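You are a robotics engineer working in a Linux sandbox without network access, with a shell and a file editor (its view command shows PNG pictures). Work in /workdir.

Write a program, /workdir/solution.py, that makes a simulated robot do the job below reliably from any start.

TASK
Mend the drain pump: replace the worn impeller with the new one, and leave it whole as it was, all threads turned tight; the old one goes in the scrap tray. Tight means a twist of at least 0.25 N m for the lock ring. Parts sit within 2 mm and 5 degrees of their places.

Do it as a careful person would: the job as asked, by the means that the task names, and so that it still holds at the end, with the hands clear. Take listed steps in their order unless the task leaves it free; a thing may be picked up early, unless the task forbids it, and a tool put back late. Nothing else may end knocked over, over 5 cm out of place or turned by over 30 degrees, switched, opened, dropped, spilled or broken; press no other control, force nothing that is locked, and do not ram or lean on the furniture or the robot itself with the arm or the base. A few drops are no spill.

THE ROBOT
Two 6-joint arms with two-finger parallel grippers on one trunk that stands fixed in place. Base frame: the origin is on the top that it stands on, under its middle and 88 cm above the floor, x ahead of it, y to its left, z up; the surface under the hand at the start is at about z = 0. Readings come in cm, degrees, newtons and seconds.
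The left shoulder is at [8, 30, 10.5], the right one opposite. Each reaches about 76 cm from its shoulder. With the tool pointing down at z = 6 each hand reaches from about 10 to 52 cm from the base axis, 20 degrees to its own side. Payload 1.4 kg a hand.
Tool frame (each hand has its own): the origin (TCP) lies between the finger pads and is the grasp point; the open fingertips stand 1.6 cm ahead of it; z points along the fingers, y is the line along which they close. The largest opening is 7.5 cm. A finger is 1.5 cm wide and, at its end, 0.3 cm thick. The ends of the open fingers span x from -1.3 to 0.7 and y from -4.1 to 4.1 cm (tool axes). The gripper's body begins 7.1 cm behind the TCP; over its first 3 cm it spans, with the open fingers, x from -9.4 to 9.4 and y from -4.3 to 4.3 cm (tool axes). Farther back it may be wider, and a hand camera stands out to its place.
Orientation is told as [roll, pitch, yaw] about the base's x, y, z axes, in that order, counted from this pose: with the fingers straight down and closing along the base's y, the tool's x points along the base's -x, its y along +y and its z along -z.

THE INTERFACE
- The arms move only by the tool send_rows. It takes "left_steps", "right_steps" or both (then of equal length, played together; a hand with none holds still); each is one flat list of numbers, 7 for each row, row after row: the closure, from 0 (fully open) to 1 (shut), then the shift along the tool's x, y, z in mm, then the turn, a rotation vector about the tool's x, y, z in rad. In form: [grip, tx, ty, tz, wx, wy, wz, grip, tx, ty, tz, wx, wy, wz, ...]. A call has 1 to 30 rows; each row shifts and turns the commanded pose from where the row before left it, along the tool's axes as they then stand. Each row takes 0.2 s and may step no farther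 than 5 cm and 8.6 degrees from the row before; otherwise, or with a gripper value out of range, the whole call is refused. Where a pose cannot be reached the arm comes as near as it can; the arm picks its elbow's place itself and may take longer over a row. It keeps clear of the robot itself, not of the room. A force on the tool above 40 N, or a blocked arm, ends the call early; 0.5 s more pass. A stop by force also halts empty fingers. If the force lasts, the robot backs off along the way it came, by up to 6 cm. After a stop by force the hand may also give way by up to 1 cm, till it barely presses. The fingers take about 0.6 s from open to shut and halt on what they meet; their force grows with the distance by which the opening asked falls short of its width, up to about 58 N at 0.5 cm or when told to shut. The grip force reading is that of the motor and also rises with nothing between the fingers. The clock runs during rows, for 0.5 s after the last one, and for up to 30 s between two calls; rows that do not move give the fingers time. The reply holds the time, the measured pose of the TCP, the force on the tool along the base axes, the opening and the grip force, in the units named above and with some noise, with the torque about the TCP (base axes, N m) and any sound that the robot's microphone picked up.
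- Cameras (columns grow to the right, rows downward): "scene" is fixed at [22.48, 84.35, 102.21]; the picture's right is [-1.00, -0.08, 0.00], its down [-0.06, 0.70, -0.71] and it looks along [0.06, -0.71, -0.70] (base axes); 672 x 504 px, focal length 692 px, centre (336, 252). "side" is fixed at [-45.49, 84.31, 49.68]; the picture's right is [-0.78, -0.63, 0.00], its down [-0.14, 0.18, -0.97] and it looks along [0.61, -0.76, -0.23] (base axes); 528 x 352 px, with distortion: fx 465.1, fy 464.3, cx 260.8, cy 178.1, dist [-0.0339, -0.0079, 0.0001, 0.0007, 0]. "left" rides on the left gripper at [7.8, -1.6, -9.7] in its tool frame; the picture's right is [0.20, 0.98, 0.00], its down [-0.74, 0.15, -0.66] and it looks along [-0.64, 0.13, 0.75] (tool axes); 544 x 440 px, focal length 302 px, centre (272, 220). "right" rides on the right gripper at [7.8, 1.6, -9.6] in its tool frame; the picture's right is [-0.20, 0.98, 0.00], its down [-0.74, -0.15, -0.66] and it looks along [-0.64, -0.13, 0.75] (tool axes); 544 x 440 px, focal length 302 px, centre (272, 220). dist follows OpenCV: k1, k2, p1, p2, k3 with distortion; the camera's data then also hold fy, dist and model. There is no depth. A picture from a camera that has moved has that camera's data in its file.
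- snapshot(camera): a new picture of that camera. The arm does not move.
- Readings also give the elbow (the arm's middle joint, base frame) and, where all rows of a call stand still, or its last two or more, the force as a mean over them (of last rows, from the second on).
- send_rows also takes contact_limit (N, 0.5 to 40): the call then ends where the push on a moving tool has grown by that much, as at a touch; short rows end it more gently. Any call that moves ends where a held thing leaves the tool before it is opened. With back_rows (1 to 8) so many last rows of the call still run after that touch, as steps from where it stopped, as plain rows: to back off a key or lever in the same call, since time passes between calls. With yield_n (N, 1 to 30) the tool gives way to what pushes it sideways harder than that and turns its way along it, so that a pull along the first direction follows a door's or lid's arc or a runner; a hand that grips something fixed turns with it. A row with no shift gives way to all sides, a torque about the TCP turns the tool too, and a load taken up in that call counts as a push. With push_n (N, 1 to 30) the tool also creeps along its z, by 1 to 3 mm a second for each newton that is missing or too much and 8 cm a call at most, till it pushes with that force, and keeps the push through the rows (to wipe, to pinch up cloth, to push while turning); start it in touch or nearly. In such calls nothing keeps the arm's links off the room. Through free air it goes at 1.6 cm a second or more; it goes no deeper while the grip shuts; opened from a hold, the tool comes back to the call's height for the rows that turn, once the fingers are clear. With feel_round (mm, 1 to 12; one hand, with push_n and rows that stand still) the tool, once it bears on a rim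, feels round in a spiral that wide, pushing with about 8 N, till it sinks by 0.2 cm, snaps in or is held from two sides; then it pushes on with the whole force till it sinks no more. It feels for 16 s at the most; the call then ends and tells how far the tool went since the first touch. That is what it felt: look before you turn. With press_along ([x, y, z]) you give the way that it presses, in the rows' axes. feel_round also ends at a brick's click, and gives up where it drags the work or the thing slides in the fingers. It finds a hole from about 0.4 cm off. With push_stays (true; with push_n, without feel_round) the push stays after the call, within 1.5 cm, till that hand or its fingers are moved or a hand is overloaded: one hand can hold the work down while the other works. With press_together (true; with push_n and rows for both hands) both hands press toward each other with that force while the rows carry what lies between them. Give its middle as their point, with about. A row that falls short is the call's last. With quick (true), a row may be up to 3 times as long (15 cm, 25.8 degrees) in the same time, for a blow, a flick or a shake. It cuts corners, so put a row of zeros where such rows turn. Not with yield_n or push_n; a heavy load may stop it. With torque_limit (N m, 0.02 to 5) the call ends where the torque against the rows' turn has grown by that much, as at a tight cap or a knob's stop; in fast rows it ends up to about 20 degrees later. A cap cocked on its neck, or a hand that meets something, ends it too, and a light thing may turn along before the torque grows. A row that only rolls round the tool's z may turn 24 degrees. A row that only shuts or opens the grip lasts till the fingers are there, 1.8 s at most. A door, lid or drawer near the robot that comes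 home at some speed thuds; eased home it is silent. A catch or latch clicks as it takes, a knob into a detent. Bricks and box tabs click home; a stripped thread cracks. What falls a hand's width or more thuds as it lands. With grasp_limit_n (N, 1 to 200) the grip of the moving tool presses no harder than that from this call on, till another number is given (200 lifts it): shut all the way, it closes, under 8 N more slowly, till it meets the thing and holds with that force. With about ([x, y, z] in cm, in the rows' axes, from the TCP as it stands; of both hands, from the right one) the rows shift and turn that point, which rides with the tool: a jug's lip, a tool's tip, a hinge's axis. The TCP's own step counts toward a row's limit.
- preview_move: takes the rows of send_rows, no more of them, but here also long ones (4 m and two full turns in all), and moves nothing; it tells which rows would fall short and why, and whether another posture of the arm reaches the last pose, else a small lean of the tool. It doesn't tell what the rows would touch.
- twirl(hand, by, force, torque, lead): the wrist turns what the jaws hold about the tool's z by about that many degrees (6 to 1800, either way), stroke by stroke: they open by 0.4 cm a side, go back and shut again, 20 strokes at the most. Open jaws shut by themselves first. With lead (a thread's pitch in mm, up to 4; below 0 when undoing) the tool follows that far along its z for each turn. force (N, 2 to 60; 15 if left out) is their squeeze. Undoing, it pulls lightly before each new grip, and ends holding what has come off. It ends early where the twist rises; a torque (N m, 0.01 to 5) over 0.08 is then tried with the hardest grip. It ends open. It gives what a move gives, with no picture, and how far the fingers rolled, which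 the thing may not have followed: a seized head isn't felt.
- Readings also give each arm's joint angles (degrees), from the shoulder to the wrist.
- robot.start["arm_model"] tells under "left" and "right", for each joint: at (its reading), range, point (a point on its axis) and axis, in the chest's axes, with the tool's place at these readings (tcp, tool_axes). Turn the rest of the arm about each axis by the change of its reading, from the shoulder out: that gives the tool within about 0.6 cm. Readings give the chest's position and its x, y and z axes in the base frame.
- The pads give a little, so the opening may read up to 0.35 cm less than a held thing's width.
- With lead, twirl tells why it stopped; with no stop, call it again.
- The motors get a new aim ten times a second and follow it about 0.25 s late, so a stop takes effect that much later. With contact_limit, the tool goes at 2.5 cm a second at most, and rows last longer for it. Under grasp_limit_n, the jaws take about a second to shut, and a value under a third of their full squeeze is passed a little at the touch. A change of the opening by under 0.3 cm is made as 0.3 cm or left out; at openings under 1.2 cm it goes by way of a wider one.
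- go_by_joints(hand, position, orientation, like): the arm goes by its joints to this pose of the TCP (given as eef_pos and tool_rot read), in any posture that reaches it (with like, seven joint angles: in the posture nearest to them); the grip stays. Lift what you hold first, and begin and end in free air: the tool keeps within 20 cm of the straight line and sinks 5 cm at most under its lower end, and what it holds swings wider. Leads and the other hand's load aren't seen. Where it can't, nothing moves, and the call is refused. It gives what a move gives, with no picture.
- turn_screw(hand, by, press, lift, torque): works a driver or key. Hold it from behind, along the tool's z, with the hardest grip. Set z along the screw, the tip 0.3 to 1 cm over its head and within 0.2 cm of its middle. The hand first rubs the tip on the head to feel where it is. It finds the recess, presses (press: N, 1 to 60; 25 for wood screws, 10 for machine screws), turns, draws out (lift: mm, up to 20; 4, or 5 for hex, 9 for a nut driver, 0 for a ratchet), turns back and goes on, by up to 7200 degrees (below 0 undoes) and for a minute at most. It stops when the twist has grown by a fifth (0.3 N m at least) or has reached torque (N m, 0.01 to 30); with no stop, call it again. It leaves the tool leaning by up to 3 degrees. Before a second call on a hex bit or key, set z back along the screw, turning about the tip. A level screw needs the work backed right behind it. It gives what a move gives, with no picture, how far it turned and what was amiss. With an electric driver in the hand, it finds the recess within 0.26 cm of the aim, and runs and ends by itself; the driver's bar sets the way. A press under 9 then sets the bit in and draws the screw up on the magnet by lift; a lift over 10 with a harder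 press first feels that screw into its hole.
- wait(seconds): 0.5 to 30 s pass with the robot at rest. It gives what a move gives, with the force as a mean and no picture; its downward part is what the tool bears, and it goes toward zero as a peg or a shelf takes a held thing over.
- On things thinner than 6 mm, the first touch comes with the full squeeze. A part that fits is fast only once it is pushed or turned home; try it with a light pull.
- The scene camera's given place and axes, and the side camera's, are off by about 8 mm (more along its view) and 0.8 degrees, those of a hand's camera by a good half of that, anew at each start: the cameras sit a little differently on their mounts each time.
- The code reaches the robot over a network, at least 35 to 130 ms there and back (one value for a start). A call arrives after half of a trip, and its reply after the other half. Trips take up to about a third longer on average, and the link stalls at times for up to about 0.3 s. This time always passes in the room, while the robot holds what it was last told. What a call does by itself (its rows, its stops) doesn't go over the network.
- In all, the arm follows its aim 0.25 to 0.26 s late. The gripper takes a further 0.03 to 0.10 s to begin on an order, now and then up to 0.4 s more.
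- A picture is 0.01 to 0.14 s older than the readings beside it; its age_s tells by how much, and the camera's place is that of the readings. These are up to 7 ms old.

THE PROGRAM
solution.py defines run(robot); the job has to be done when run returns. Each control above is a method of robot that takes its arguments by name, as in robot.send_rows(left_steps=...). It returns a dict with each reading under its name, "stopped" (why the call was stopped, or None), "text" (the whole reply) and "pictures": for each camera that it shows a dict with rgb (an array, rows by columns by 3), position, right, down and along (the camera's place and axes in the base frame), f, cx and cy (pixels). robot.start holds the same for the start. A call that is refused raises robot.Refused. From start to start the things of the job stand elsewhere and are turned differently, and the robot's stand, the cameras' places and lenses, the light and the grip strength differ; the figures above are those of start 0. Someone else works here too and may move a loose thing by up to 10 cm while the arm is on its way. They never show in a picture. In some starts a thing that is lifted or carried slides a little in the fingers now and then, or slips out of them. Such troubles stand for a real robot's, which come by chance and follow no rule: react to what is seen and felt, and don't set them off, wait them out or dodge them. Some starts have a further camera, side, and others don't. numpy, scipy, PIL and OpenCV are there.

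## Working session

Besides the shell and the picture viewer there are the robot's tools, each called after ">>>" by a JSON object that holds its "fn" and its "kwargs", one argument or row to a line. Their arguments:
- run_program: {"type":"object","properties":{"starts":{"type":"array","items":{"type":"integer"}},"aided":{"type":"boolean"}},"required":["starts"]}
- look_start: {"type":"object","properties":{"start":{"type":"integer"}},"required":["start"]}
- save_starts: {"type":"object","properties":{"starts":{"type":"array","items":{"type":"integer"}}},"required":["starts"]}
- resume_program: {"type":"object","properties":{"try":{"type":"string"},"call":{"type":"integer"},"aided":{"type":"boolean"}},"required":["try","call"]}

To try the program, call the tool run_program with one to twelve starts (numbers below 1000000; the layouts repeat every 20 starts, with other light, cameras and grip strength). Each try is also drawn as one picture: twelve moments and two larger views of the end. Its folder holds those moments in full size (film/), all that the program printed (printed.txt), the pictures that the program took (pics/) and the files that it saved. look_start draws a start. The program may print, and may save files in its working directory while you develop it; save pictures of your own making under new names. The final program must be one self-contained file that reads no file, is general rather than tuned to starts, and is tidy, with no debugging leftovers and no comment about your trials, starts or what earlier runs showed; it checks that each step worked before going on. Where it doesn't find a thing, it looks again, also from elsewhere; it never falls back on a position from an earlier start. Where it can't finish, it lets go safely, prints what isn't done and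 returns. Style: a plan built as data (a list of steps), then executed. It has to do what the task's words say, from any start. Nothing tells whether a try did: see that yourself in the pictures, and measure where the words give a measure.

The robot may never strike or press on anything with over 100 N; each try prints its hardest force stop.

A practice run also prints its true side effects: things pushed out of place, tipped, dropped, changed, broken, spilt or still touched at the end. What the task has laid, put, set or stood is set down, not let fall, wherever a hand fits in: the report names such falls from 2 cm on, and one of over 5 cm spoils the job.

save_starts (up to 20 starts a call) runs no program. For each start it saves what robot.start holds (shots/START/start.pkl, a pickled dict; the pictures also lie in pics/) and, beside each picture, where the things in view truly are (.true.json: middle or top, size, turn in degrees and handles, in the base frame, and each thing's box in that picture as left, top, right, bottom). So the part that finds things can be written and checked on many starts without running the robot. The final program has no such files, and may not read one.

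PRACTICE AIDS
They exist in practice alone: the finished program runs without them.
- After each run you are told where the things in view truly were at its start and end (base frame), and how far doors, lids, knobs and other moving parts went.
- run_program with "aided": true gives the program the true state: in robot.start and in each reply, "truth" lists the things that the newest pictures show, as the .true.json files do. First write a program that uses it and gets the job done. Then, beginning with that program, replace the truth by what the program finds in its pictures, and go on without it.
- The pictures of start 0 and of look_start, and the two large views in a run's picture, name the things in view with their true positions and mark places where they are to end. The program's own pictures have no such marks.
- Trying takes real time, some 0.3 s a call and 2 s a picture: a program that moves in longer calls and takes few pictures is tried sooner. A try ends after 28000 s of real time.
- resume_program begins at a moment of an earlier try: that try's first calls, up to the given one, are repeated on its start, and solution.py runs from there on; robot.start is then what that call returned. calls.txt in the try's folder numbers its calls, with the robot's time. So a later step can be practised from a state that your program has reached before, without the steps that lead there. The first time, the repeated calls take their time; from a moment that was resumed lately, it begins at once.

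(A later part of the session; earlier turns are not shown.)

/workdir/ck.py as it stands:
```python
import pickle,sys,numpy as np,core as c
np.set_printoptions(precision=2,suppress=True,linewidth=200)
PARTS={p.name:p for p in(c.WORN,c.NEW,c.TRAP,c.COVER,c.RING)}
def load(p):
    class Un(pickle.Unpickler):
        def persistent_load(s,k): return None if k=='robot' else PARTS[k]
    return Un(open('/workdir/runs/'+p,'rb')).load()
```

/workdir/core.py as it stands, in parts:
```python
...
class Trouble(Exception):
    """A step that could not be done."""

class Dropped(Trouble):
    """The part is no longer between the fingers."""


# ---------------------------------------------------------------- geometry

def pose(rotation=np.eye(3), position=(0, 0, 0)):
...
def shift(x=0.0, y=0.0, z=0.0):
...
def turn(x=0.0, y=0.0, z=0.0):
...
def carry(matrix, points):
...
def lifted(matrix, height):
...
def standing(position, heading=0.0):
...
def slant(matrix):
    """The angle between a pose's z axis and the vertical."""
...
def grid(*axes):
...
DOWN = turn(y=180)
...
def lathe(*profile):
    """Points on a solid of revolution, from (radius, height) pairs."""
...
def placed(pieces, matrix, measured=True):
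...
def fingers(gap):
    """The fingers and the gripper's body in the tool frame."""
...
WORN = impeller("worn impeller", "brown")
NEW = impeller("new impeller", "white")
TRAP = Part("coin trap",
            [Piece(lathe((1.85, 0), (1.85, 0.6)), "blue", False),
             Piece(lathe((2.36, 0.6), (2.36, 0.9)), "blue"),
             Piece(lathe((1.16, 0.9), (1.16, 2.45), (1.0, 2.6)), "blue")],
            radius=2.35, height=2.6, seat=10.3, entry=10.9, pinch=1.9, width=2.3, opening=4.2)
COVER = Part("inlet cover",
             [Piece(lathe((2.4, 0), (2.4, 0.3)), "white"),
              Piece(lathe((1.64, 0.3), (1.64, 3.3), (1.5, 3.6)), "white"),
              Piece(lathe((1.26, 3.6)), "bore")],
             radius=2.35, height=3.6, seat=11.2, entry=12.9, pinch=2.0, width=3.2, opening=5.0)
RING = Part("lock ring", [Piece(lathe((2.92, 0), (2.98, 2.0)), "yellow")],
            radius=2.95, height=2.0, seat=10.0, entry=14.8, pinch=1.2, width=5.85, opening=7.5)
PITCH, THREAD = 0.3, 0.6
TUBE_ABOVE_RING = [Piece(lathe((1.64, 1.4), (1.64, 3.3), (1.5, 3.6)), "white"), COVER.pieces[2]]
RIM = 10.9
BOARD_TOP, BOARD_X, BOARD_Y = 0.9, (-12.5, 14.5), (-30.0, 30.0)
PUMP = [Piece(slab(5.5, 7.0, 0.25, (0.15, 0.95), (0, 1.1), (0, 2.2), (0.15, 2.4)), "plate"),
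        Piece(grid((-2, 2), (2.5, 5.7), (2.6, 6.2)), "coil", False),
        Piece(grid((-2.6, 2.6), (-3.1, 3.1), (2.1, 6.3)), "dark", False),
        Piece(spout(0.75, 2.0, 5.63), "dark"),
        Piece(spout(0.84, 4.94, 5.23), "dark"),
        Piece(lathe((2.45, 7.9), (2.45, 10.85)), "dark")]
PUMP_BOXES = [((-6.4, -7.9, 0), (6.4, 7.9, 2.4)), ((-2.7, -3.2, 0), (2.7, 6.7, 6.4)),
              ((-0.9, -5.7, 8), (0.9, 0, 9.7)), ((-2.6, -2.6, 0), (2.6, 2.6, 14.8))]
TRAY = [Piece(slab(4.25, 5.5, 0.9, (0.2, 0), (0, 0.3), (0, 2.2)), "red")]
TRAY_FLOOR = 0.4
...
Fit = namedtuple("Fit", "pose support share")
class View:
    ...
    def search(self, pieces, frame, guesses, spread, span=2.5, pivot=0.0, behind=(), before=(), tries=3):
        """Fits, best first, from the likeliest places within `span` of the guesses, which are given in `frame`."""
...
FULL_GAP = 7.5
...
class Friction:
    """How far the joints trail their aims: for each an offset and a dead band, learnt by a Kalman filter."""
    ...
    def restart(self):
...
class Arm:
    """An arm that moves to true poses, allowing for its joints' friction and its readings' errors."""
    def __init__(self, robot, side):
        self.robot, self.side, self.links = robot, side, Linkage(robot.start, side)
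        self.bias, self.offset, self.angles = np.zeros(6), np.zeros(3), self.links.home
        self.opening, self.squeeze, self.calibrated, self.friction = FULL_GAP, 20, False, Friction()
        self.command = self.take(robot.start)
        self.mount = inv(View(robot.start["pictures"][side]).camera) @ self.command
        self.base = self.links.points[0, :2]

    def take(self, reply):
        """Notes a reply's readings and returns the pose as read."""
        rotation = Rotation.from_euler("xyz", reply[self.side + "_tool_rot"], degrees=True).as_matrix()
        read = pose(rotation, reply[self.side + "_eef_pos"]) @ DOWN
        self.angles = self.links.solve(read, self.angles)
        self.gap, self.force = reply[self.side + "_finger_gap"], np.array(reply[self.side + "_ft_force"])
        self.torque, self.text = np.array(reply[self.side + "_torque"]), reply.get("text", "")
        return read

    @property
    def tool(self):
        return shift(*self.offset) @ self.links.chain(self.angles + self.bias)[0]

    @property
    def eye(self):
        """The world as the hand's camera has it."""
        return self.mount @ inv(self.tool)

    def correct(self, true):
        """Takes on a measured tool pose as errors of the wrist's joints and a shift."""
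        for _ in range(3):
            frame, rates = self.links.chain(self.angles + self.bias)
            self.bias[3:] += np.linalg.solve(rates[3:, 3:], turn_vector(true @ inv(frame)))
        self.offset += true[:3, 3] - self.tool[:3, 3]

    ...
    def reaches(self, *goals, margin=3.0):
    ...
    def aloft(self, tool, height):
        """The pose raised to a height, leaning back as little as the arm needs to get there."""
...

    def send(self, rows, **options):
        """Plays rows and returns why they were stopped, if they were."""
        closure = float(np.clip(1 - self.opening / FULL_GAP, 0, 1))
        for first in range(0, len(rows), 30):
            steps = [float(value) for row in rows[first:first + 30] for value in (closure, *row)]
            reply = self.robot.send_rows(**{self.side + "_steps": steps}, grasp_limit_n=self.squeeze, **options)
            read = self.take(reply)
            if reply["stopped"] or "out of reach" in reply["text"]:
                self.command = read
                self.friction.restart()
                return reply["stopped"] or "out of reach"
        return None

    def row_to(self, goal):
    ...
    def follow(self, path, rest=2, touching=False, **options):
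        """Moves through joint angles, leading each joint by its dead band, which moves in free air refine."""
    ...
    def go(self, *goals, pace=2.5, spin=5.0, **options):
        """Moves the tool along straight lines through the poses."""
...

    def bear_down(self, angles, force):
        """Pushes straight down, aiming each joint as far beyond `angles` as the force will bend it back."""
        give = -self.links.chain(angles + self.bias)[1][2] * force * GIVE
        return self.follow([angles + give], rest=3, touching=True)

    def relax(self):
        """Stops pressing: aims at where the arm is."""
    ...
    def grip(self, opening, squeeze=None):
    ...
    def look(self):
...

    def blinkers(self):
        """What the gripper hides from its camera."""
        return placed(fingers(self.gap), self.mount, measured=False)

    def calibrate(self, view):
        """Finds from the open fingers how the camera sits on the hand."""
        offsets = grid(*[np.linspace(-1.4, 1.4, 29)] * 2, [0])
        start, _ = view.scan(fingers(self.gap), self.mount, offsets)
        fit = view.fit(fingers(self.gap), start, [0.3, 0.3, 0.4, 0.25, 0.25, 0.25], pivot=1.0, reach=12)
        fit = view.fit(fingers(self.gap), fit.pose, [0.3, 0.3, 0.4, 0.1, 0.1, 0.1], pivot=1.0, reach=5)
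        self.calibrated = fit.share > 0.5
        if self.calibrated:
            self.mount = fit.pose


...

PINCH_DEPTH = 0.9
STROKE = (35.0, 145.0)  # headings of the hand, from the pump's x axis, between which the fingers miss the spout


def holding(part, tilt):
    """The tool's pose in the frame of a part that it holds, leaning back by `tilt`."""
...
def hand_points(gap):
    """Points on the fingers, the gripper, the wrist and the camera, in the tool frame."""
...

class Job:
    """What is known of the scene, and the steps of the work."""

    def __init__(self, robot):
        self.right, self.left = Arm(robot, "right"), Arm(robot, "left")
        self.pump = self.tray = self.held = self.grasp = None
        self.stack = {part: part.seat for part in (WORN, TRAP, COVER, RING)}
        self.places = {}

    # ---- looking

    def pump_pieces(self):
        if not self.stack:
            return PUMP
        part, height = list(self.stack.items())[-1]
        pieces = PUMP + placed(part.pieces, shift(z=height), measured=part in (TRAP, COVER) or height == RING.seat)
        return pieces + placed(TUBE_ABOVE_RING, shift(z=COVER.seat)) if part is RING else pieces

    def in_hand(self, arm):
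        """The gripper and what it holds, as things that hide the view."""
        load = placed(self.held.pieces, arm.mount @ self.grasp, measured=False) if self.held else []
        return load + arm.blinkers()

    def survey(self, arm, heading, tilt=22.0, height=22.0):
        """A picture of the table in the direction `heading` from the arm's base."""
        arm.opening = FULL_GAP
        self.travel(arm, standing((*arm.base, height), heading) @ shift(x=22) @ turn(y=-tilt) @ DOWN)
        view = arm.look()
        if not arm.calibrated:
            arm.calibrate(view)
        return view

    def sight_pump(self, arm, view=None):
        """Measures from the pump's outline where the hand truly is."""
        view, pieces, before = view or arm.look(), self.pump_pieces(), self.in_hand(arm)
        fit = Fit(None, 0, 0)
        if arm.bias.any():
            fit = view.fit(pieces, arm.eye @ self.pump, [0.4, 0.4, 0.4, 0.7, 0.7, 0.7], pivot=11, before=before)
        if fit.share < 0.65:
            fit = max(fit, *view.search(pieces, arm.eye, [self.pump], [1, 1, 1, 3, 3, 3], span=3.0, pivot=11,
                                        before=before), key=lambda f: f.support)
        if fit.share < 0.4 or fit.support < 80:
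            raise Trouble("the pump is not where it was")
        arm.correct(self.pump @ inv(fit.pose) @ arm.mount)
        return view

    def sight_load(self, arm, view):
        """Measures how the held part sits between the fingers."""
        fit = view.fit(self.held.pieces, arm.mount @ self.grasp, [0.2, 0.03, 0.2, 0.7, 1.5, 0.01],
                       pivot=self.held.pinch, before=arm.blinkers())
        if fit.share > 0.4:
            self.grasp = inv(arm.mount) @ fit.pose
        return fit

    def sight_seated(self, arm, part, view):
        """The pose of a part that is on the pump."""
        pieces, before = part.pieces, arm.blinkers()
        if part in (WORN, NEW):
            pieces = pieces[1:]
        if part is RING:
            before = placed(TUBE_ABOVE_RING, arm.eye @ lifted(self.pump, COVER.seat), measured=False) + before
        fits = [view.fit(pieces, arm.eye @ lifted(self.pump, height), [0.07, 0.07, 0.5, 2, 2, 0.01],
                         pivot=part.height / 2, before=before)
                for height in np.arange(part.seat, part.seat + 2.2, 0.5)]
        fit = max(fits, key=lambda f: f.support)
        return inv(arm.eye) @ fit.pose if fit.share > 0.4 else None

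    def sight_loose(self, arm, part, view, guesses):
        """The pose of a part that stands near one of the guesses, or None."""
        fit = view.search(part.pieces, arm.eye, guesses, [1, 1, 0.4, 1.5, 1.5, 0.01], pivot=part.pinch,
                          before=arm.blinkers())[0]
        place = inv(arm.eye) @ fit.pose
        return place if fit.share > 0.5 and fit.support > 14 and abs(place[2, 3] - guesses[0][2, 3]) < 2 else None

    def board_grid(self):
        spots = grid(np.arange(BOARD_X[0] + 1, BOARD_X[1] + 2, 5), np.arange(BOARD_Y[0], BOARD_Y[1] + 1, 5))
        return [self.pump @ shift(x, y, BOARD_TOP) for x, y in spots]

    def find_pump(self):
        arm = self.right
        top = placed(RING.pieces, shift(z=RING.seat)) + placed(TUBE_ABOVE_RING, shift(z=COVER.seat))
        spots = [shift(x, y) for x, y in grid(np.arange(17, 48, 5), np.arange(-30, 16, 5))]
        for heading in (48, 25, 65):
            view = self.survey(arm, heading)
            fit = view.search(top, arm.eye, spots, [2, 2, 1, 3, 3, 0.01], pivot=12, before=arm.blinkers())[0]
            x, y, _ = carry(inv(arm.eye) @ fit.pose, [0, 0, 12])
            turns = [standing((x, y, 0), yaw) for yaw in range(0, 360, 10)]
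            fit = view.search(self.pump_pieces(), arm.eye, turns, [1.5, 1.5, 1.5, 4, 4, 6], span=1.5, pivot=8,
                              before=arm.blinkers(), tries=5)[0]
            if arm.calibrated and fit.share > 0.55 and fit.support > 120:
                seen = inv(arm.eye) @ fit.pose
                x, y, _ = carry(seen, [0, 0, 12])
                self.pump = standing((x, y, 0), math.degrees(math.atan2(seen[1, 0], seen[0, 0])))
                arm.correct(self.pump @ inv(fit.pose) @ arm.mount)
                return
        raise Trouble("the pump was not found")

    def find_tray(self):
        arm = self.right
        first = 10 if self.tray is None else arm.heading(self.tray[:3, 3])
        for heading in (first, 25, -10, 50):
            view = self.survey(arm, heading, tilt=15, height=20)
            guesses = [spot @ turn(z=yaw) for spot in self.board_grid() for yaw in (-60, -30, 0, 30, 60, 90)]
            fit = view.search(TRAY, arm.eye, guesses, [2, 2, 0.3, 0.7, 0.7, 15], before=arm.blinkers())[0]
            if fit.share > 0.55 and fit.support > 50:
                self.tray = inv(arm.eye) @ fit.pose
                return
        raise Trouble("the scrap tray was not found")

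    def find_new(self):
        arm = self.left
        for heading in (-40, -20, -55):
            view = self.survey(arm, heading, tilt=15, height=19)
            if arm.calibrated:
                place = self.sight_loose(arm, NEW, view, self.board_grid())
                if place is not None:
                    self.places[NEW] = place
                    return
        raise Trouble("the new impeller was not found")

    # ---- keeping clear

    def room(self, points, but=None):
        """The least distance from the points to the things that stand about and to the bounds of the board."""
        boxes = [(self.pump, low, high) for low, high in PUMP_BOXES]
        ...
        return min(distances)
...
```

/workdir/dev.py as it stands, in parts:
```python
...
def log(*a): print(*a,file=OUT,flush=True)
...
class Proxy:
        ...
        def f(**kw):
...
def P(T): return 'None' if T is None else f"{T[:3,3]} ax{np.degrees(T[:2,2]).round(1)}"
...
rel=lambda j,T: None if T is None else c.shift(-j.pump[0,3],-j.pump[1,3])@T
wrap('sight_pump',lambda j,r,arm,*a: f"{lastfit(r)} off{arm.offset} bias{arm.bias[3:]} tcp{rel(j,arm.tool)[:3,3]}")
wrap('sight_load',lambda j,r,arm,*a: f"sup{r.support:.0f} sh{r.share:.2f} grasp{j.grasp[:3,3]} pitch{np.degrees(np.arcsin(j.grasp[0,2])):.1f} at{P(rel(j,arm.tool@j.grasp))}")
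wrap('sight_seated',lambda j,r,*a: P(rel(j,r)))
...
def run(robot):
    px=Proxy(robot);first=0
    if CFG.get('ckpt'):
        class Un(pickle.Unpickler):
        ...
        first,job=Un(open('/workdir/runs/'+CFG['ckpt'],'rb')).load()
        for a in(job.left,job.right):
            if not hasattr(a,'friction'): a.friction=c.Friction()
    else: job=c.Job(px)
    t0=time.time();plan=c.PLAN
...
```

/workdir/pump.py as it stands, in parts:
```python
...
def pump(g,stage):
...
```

```bash
cd /workdir
python - <<'E'
s=open('core.py').read()
def rep(a,b):
    global s
    assert s.count(a)==1,(s.count(a),a)
    s=s.replace(a,b)
def cut(a,b,new):
    global s
    i=s.index(a);j=s.index(b,i) if b else len(s);s=s[:i]+new+s[j:]
rep('''        self.base = self.links.points[0, :2]
''','''        self.base = self.links.points[0, :2]
        self.inward = 1 if side == "right" else -1
        self.held = self.grasp = None
        self.resting = True
''')
rep('''            read = self.take(reply)
            if reply["stopped"] or "out of reach" in reply["text"]:
                self.command = read
                self.friction.restart()
                return reply["stopped"] or "out of reach"
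        return None
''','''            read, stopped = self.take(reply), reply["stopped"] or "out of reach" in reply["text"]
            if stopped:
                self.command = read
                self.friction.restart()
            if self.held and ("left the tool" in self.text or self.gap < self.held.width - 0.6):
                part, self.held = self.held, None
                raise Trouble(f"the {part.name} slipped from the fingers")
            if stopped:
                return True
        return False
''')
rep("Plays rows and returns why they were stopped, if they were.","Plays rows and tells whether they were stopped.")
cut('class Dropped(Trouble)','# ---------------------------------------------------------------- geometry','')
rep('''    def correct(self, true):''','''    @property
    def load(self):
        return self.tool @ self.grasp

    def correct(self, true):''')
rep('''    def bear_down(self''','''    def bring(self, *places, **options):
        """Moves the held part through the poses."""
        return self.go(*[place @ inv(self.grasp) for place in places], **options)

    def bear_down(self''')
cut('''    def blinkers(self):''','    def calibrate','''    def blinkers(self):
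        """What the gripper hides from its camera."""
        return placed(fingers(self.gap), self.mount, measured=False)

''')
cut('class Job:',None,'''class Job:
    """What is known of the scene, and the steps of the work. Each step can be taken up again where it failed."""

    def __init__(self, robot):
        self.right, self.left = Arm(robot, "right"), Arm(robot, "left")
        self.pump = self.tray = self.tight_height = None
        self.stack = {part: part.seat for part in (WORN, TRAP, COVER, RING)}  # what is on the pump, and how high
        self.places = {}  # what stands about, and where

    # ---- keeping clear

    def room(self, points, but=None):
        """The least distance from the points to the things that stand about and to the bounds of the board."""
        boxes = [(self.pump, low, high) for low, high in PUMP_BOXES]
        boxes += [(shift(*arm.base), (-5.5, -5.5, 0), (5.5, 5.5, 25)) for arm in (self.right, self.left)]
        if self.tray is not None and but is not WORN:
            boxes.append((self.tray, (-4.25, -5.5, 0), (4.25, 5.5, 2.2)))
        boxes += [(place, (-p.radius, -p.radius, 0), (p.radius, p.radius, p.height))
                  for p, place in self.places.items() if p is not but]
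        x, y, z = carry(inv(self.pump), points).T
        distances = [(BOARD_X[1] + 2.5 + 0.45 * z - x).min(), (BOARD_Y[1] + 2 - abs(y)).min()]
        for frame, low, high in boxes:
            local = carry(inv(frame), points)
            distances.append(norm(local - np.clip(local, low, high), axis=1).min())
        return min(distances)

    def travel(self, arm, goal):
        """Goes up, across and down to a pose, high enough for the hand and its load to pass over the pump."""
        other = self.left if arm is self.right else self.right
        arm.resting = True
        if not other.resting:
            self.withdraw(other)
        arm.resting = False
        top = max([RIM] + [height + part.height for part, height in self.stack.items()])
        height = top + 1.5 + (arm.grasp[2, 3] + 0.3 if arm.held else 1.8)
        if arm.go(arm.aloft(arm.tool, height), arm.aloft(goal, height), goal, rest=3):
            raise Trouble(f"the {arm.side} arm was stopped on its way")

    def withdraw(self, arm):
        self.travel(arm, arm.lookout(18, 15))
        arm.resting = True

    def best_place(self, arm, part, positions, least):
        """Of the positions for a part, the one that suits the hand best, turned as the hand should come to it."""
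        hold, rim = self.hold(arm, part), lathe((part.radius, 0.5))
        hand, rated = carry(hold, hand_points(part.opening)), []
        for position in positions:
            free = min(self.room(position + rim, but=part), 2.5)
            for swing in (0, -30, 30, -60, 60) if free > least else ():
                place = standing(position, arm.heading(position) + swing)
                room = min(free, self.room(carry(place, hand), but=part))
                if room > least:
                    way = norm(position - self.pump[:3, 3]) + norm(position[:2] - arm.base)
                    rated.append((room - way / 25 - abs(swing) / 100, place))
        for _, place in sorted(rated, key=lambda pair: -pair[0]):
            if arm.reaches(place @ hold):
                return place
        return None

    def parking_spot(self, arm, part):
        spots = grid(np.arange(BOARD_X[0] + 3.5, BOARD_X[1] - 3), np.arange(-24, 25), [BOARD_TOP])
        place = self.best_place(arm, part, carry(self.pump, spots), least=0.8)
        if place is None:
            raise Trouble(f"there is no room for the {part.name}")
        return place

    def over_pump(self, arm, height):
        return standing((*self.pump[:2, 3], height), arm.heading(self.pump[:3, 3]))

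    def hold(self, arm, part):
        """How the hand takes a part: leaning back no more than it must to lift the part over the pump."""
        for tilt in np.arange(10.0, 46.0, 2.5):
            if arm.reaches(self.over_pump(arm, part.entry + 2.2) @ holding(part, tilt)):
                return holding(part, tilt)
        raise Trouble(f"the {arm.side} hand does not reach over the pump")

    # ---- looking

    def pump_pieces(self):
        if not self.stack:
            return PUMP
        part, height = list(self.stack.items())[-1]
        pieces = PUMP + placed(part.pieces, shift(z=height), measured=part in (TRAP, COVER) or height == RING.seat)
        return pieces + placed(TUBE_ABOVE_RING, shift(z=COVER.seat)) if part is RING else pieces

    def survey(self, arm, heading, tilt):
        """A picture of the table from one of the hand's lookouts."""
        arm.opening = FULL_GAP
        self.travel(arm, arm.lookout(heading, tilt))
        view = arm.look()
        if not arm.calibrated:
            arm.calibrate(view)
        return view

    def sight_pump(self, arm, view=None):
        """Measures from the pump's outline where the hand truly is."""
        view, pieces, before = view or arm.look(), self.pump_pieces(), arm.blinkers()
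        if arm.held:
            before = placed(arm.held.pieces, arm.mount @ arm.grasp, measured=False) + before
        fit = Fit(None, 0, 0)
        if arm.bias.any():
            fit = view.fit(pieces, arm.eye @ self.pump, [0.4, 0.4, 0.4, 0.7, 0.7, 0.7], pivot=11, before=before)
        if fit.share < 0.65:
            fit = max(fit, *view.search(pieces, arm.eye, [self.pump], [1, 1, 1, 3, 3, 3], span=3.0, pivot=11,
                                        before=before), key=lambda f: f.support)
        if fit.share < 0.4 or fit.support < 50:
            raise Trouble("the pump is not where it was")
        arm.correct(self.pump @ inv(fit.pose) @ arm.mount)
        return view

    def sight_load(self, arm, view):
        """Measures how the held part sits between the fingers."""
        part, before = arm.held, arm.blinkers()
        fit = view.fit(part.pieces, arm.mount @ arm.grasp, [0.2, 0.03, 0.2, 0.7, 1.5, 0.01], part.pinch, before=before)
        if fit.share < 0.55:
            slid = [arm.grasp @ shift(x, 0, z + part.pinch) @ turn(y=lean) @ shift(z=-part.pinch)
                    for x, z, lean in grid((-0.4, 0, 0.4), (-0.6, 0, 0.4), (-20, -10, 0, 10, 20))]
            fit = max(fit, *view.search(part.pieces, arm.mount, slid, [0.3, 0.03, 0.3, 0.7, 6, 0.01], span=0.05,
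                                        pivot=part.pinch, before=before, tries=5), key=lambda f: f.support * f.share)
        if fit.share > 0.45:
            arm.grasp = inv(arm.mount) @ fit.pose
        return fit

    def sight_seated(self, arm, part, view):
        """The pose of a part that is on the pump, or None."""
        pieces, before = part.pieces, arm.blinkers()
        if part in (WORN, NEW):
            pieces = pieces[1:]
        if part is RING:
            before = placed(TUBE_ABOVE_RING, arm.eye @ lifted(self.pump, COVER.seat), measured=False) + before
        fits = [view.fit(pieces, arm.eye @ lifted(self.pump, height), [0.07, 0.07, 0.5, 2, 2, 0.01],
                         pivot=part.height / 2, before=before)
                for height in np.arange(part.seat, part.seat + 2.2, 0.5)]
        fit = max(fits, key=lambda f: f.support)
        return inv(arm.eye) @ fit.pose if fit.share > 0.4 else None

    def sight_loose(self, arm, part, view, guesses):
        """The pose of a part that stands near one of the guesses, or None."""
        fit = view.search(part.pieces, arm.eye, guesses, [1, 1, 0.4, 1.5, 1.5, 0.01], pivot=part.pinch,
                          before=arm.blinkers())[0]
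        place = inv(arm.eye) @ fit.pose
        return place if fit.share > 0.5 and fit.support > 14 and abs(place[2, 3] - guesses[0][2, 3]) < 2 else None

    def board_grid(self):
        spots = grid(np.arange(BOARD_X[0] + 1, BOARD_X[1] + 2, 5), np.arange(BOARD_Y[0], BOARD_Y[1] + 1, 5))
        return [self.pump @ shift(x, y, BOARD_TOP) for x, y in spots]

    def find_pump(self):
        arm = self.right
        top = placed(RING.pieces, shift(z=RING.seat)) + placed(TUBE_ABOVE_RING, shift(z=COVER.seat))
        spots = [shift(x, y) for x, y in grid(np.arange(17, 48, 5), np.arange(-30, 16, 5))]
        for heading in (48, 25, 65):
            view = self.survey(arm, heading, 22)
            fit = view.search(top, arm.eye, spots, [2, 2, 1, 3, 3, 0.01], pivot=12, before=arm.blinkers())[0]
            x, y, _ = carry(inv(arm.eye) @ fit.pose, [0, 0, 12])
            turns = [standing((x, y, 0), yaw) for yaw in range(0, 360, 10)]
            fit = view.search(self.pump_pieces(), arm.eye, turns, [1.5, 1.5, 1.5, 4, 4, 6], span=1.5, pivot=8,
                              before=arm.blinkers(), tries=5)[0]
            if arm.calibrated and fit.share > 0.55 and fit.support > 120:
                seen = inv(arm.eye) @ fit.pose
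                x, y, _ = carry(seen, [0, 0, 12])
                self.pump = standing((x, y, 0), math.degrees(math.atan2(seen[1, 0], seen[0, 0])))
                arm.correct(self.pump @ inv(fit.pose) @ arm.mount)
                return
        raise Trouble("the pump was not found")

    def aim_left_hand(self):
        """Lets the left hand, too, measure itself against the pump."""
        arm = self.left
        for heading in (-arm.heading(self.pump[:3, 3]), 40, 70):
            view = self.survey(arm, heading, 25)
            if arm.calibrated:
                self.sight_pump(arm, view)
                return
        raise Trouble("the left camera does not show the fingers")

    def find_tray(self):
        arm = self.right
        for heading in (15, 35, 55):
            view = self.survey(arm, heading, 15)
            guesses = [spot @ turn(z=yaw) for spot in self.board_grid() for yaw in (-60, -30, 0, 30, 60, 90)]
            fit = view.search(TRAY, arm.eye, guesses, [2, 2, 0.3, 0.7, 0.7, 15], before=arm.blinkers())[0]
            if fit.share > 0.55 and fit.support > 50:
                self.tray = inv(arm.eye) @ fit.pose
                return
        raise Trouble("the scrap tray was not found")

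    def arms_for(self, part):
        return (self.left, self.right) if part is NEW else (self.right, self.left)

    def find(self, part):
        """Looks for a part that should stand about, from one lookout after another."""
        for arm in self.arms_for(part):
            for heading, tilt in ((35, 15), (60, 15), (15, 15), (30, 0), (65, 0)):
                place = self.sight_loose(arm, part, self.survey(arm, heading, tilt), self.board_grid())
                if place is not None:
                    self.places[part] = place
                    return
        raise Trouble(f"the {part.name} was not found")

    # ---- handling

    def close_on(self, arm, part, hold, locate):
        """Brings the open fingers round a part, looking again at each stage, and takes it."""
        for above in (1.9, 0.6, 0.0, 0.0, 0.0, None):
            place = locate()
            miss = (inv(place @ hold) @ arm.tool)[:3, 3]
            if np.all(abs(miss) < [0.17, 0.12, 0.17]) or above is None:
                break
            arm.go(lifted(place @ hold, above), pace=1.0)
        if norm(miss) > 0.5:
            raise Trouble(f"the hand does not get to the {part.name}")
        arm.relax()
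        arm.grip(0.0, squeeze=30)
        if abs(arm.gap - part.width) > 0.4:
            arm.grip(part.opening)
            raise Trouble(f"the fingers missed the {part.name}")
        self.stack.pop(part, None)
        self.places.pop(part, None)
        arm.held, arm.grasp = part, inv(arm.tool) @ place

    def let_go(self, arm, rise):
        part, arm.held = arm.held, None
        arm.relax()
        arm.grip(part.opening)
        arm.go(arm.aloft(arm.tool, arm.tool[2, 3] + rise), pace=1.5)

    def lift_off(self, arm, part):
        """Takes the topmost part from the pump and holds it above it."""
        place, hold = self.over_pump(arm, self.stack[part]), self.hold(arm, part)
        arm.opening = part.opening
        self.travel(arm, lifted(place @ hold, part.entry + 2.0 - place[2, 3]))

        def locate():
            self.sight_pump(arm)
            return place

        self.close_on(arm, part, hold, locate)
        arm.bring(self.over_pump(arm, part.entry + 1.5), pace=0.6)
        self.sight_load(arm, arm.look())

    def pick_up(self, part):
        """Takes a part from where it stands with a hand that has room there, and returns that arm."""
        if part not in self.places:
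            self.find(part)
        for arm in self.arms_for(part):
            place = self.best_place(arm, part, [self.places[part][:3, 3]], least=0.0)
            if place is not None:
                break
        else:
            raise Trouble(f"no hand gets at the {part.name}")
        hold = self.hold(arm, part)

        def locate():
            seen = self.sight_loose(arm, part, arm.look(), [self.places.pop(part)])
            if seen is None:
                raise Trouble(f"the {part.name} is not where it was")
            self.places[part] = pose(place[:3, :3], seen[:3, 3])
            return self.places[part]

        arm.opening = max(part.opening, 4.0)
        self.travel(arm, lifted(place @ hold, 5.0))
        self.close_on(arm, part, hold, locate)
        arm.bring(lifted(arm.load, 1.0), pace=0.5, rest=0)
        return arm

    def take(self, part):
        """Gets a part into a hand, from wherever it is, and returns that arm."""
        if part in self.stack:
            self.lift_off(self.right, part)
        for arm in (self.right, self.left):
            if arm.held is part:
                return arm
        return self.pick_up(part)

    def set_down(self, arm, place):
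        """Carries the held part to a place, feels it down and sees that it stands."""
        part = arm.held
        self.travel(arm, lifted(place, 1.5) @ inv(arm.grasp))
        self.sight_load(arm, arm.look())
        arm.bring(lifted(place, 0.2), pace=0.5)
        for _ in range(5):
            height = arm.load[2, 3]
            arm.bring(lifted(place, height - place[2, 3] - 0.5), pace=0.25, touching=True)
            if height - arm.load[2, 3] < 0.15:
                break
        if abs(arm.load[2, 3] - place[2, 3]) > 0.9:
            raise Trouble(f"the {part.name} does not come down to its place")
        place = pose(place[:3, :3], arm.load[:3, 3])
        self.let_go(arm, 3.5)
        seen = self.sight_loose(arm, part, arm.look(), [place])
        if seen is None:
            raise Trouble(f"the {part.name} does not stand where it was put")
        self.places[part] = seen

    def press_home(self, arm):
        """Pushes the held impeller down its shaft, harder and harder, till it snaps on."""
        arm.grip(0.0, squeeze=200)
        angles = arm.angles
        for force in (7, 12, 16, 20, 24, 28, 32):
            arm.bear_down(angles, force)
            snapped = "snap" in arm.text
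            if snapped:
                break
        arm.bear_down(angles, 2)
        return snapped

    def lower_onto_pump(self, arm):
        """Centres the held part over the pump by sight, lowers it to its seat and lets go."""
        part = arm.held
        seat = part.seat + THREAD * (part is RING)
        self.travel(arm, self.over_pump(arm, part.entry + 2.0) @ inv(arm.grasp))
        self.sight_load(arm, self.sight_pump(arm))
        for above in (1.3, 0.8, 0.5, 0.4, 0.35, 0.3, 0.25):
            arm.bring(self.over_pump(arm, part.entry + above), rest=3)
            self.sight_load(arm, self.sight_pump(arm))
            if above < 0.8 and norm(arm.load[:2, 3] - self.pump[:2, 3]) < 0.08:
                break
        arm.bring(self.over_pump(arm, seat - 0.15), pace=0.25, rest=3, touching=True)
        snapped = "snap" in arm.text
        self.sight_pump(arm)
        if arm.load[2, 3] > seat + 0.5 or part is NEW and not (snapped or self.press_home(arm)):
            arm.bring(self.over_pump(arm, part.entry + 1.5), pace=0.6)
            raise Trouble(f"the {part.name} does not go home")
        self.let_go(arm, part.entry + 2.0 - seat)
        self.stack[part] = seat
        seen = self.sight_seated(arm, part, self.sight_pump(arm))
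        if seen is None or abs(seen[2, 3] - seat) > 0.3 or slant(seen) > 4:
            raise Trouble(f"the {part.name} does not sit right")

    # ---- the lock ring

    def ring_pose(self, heading):
        return self.pump @ shift(z=self.stack[RING]) @ turn(z=heading) @ holding(RING, 0.0)

    def swing(self, end, **options):
        """Turns the right hand round the pump's axis."""
        x, y, _ = (inv(self.pump) @ self.right.tool @ DOWN)[:3, 0]
        start = math.degrees(math.atan2(y, x))
        headings = np.linspace(start, end, math.ceil(abs(end - start) / 5) + 1)[1:]
        return self.right.go(*map(self.ring_pose, headings), spin=6.0, **options)

    def round_ring(self):
        """Brings the open fingers down round the ring."""
        arm = self.right
        arm.opening = FULL_GAP
        self.travel(arm, self.over_pump(arm, RING.entry + 2.0) @ self.hold(arm, RING))
        for above, tilt in ((2.5, 8.0), (0.0, 0.0)):
            self.sight_pump(arm)
            arm.go(self.over_pump(arm, self.stack[RING] + above) @ holding(RING, tilt), pace=1.2)
        self.sight_pump(arm)

    def ring_height(self):
        seen = self.sight_seated(self.right, RING, self.sight_pump(self.right))
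        if seen is None:
            raise Trouble("the lock ring is not on the pump")
        return seen[2, 3]

    def grip_ring(self, heading):
        arm = self.right
        arm.go(self.ring_pose(heading))
        arm.relax()
        arm.grip(0.0, squeeze=45)
        if abs(arm.gap - RING.width) > 0.4:
            arm.grip(FULL_GAP)
            raise Trouble("the fingers missed the lock ring")

    def open_round_ring(self):
        self.right.relax()
        self.right.grip(FULL_GAP)

    def wind_tight(self):
        """Turns the gripped ring on in small steps and tells whether the twist stays well above what is asked."""
        arm, firm = self.right, 0
        aim = arm.angles.copy()
        for _ in range(12):
            aim[5] += 1.2 * (arm.torque[2] < FIRM_TWIST)
            arm.follow([aim], rest=3, touching=True)
            firm = firm + 1 if arm.torque[2] > FIRM_TWIST else 0
            if firm == 2:
                return True
        return False

    # ---- the steps

    def undo_ring(self):
        start, end = STROKE
        self.round_ring()
        for _ in range(12):
            self.swing(start)
            height = self.ring_height()
            self.tight_height = self.tight_height or height
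            if height - self.tight_height > THREAD - 0.17 and self.stack[RING] == RING.seat + THREAD:
                return
            self.grip_ring(start)
            self.swing(end, touching=True)
            self.open_round_ring()
            self.stack[RING] = min(self.stack[RING] + STROKE_RISE, RING.seat + THREAD)
        raise Trouble("the lock ring does not come loose")

    def tighten_ring(self):
        end, start = STROKE
        self.round_ring()
        for _ in range(12):
            self.swing(start)
            self.ring_height()
            self.grip_ring(start)
            tight = self.swing(end, touching=True, torque_limit=0.25) and self.wind_tight()
            self.open_round_ring()
            self.stack[RING] = max(self.stack[RING] - STROKE_RISE, RING.seat)
            if tight:
                if abs(self.ring_height() - self.tight_height) > 0.15:
                    raise Trouble("the lock ring binds before it is down")
                return
        raise Trouble("the lock ring does not get tight")

    def set_aside(self, part):
        if part in self.stack or self.right.held is part:
            place = self.parking_spot(self.right, part)
            self.set_down(self.take(part), place)
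        else:
            self.find(part)

    def scrap(self, part):
        if self.right.held is not part:
            self.find_tray()
        arm, position = self.take(part), carry(self.tray, [0, 0, TRAY_FLOOR])
        self.set_down(arm, standing(position, arm.heading(position)))

    def put_on(self, part):
        self.lower_onto_pump(self.take(part))

    def clear_hands(self):
        for arm in (self.right, self.left):
            if not arm.resting:
                self.withdraw(arm)

    def attempt(self, step, *arguments):
        """Does a step, taking it up again a few times if it runs into trouble."""
        for left in reversed(range(TRIES)):
            try:
                return step(self, *arguments)
            except Trouble as trouble:
                print(f"  {trouble}")
                if not left:
                    raise


PLAN = [
    ("find the pump", Job.find_pump),
    ("find the scrap tray", Job.find_tray),
    ("measure the left hand against the pump", Job.aim_left_hand),
    ("find the new impeller", Job.find, NEW),
    ("undo the lock ring", Job.undo_ring),
    ("set the lock ring aside", Job.set_aside, RING),
    ("set the inlet cover aside", Job.set_aside, COVER),
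    ("set the coin trap aside", Job.set_aside, TRAP),
    ("put the worn impeller in the scrap tray", Job.scrap, WORN),
    ("fit the new impeller", Job.put_on, NEW),
    ("fit the coin trap", Job.put_on, TRAP),
    ("fit the inlet cover", Job.put_on, COVER),
    ("put the lock ring on", Job.put_on, RING),
    ("turn the lock ring tight", Job.tighten_ring),
    ("clear the hands", Job.clear_hands),
]
''')
rep('''    def send(self, rows''','''    def lookout(self, heading, tilt):
        """A pose above the table, `heading` round from straight ahead toward the robot's middle."""
        return standing((*self.base, 16 + 0.25 * tilt), self.inward * heading) @ shift(x=22) @ turn(y=-tilt) @ DOWN

    def send(self, rows''')
rep('''PINCH_DEPTH = 0.9
''','''TRIES = 3
PINCH_DEPTH = 0.9
FIRM_TWIST = 0.5  # N m as read, of which the wrist's friction is about 0.12
''')
rep('''between which the fingers miss the spout
''','''between which the fingers miss the spout
STROKE_RISE = PITCH * (STROKE[1] - STROKE[0]) / 360
''')
open('core.py','w').write(s)
s=open('dev.py').read()
rep("grasp{j.grasp[:3,3]} pitch{np.degrees(np.arcsin(j.grasp[0,2])):.1f} at{P(rel(j,arm.tool@j.grasp))}","grasp{arm.grasp[:3,3]} pitch{np.degrees(np.arcsin(arm.grasp[0,2])):.1f} at{P(rel(j,arm.load))}")
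rep("    px=Proxy(robot);first=0\n","    px=Proxy(robot);first=0;c.print=lambda *a:(print(px.n,*a),log('!!',*a))\n")
rep("""        for a in(job.left,job.right):
            if not hasattr(a,'friction'): a.friction=c.Friction()
""","")
open('dev.py','w').write(s)
E
python -c "
import ck,core as c
k,j=ck.load('024_start3/ck13_311.pkl');j.right.inward=1;j.left.inward=-1
for a in (j.right,j.left): print([a.reaches(a.lookout(h,t),margin=1) for h,t in ((35,15),(18,15),(30,0),(65,0),(48,22),(50,25))])
"; echo '{}' > devcfg.json
```

```text
[True, True, True, True, True, True]
[True, True, True, True, True, True]
```

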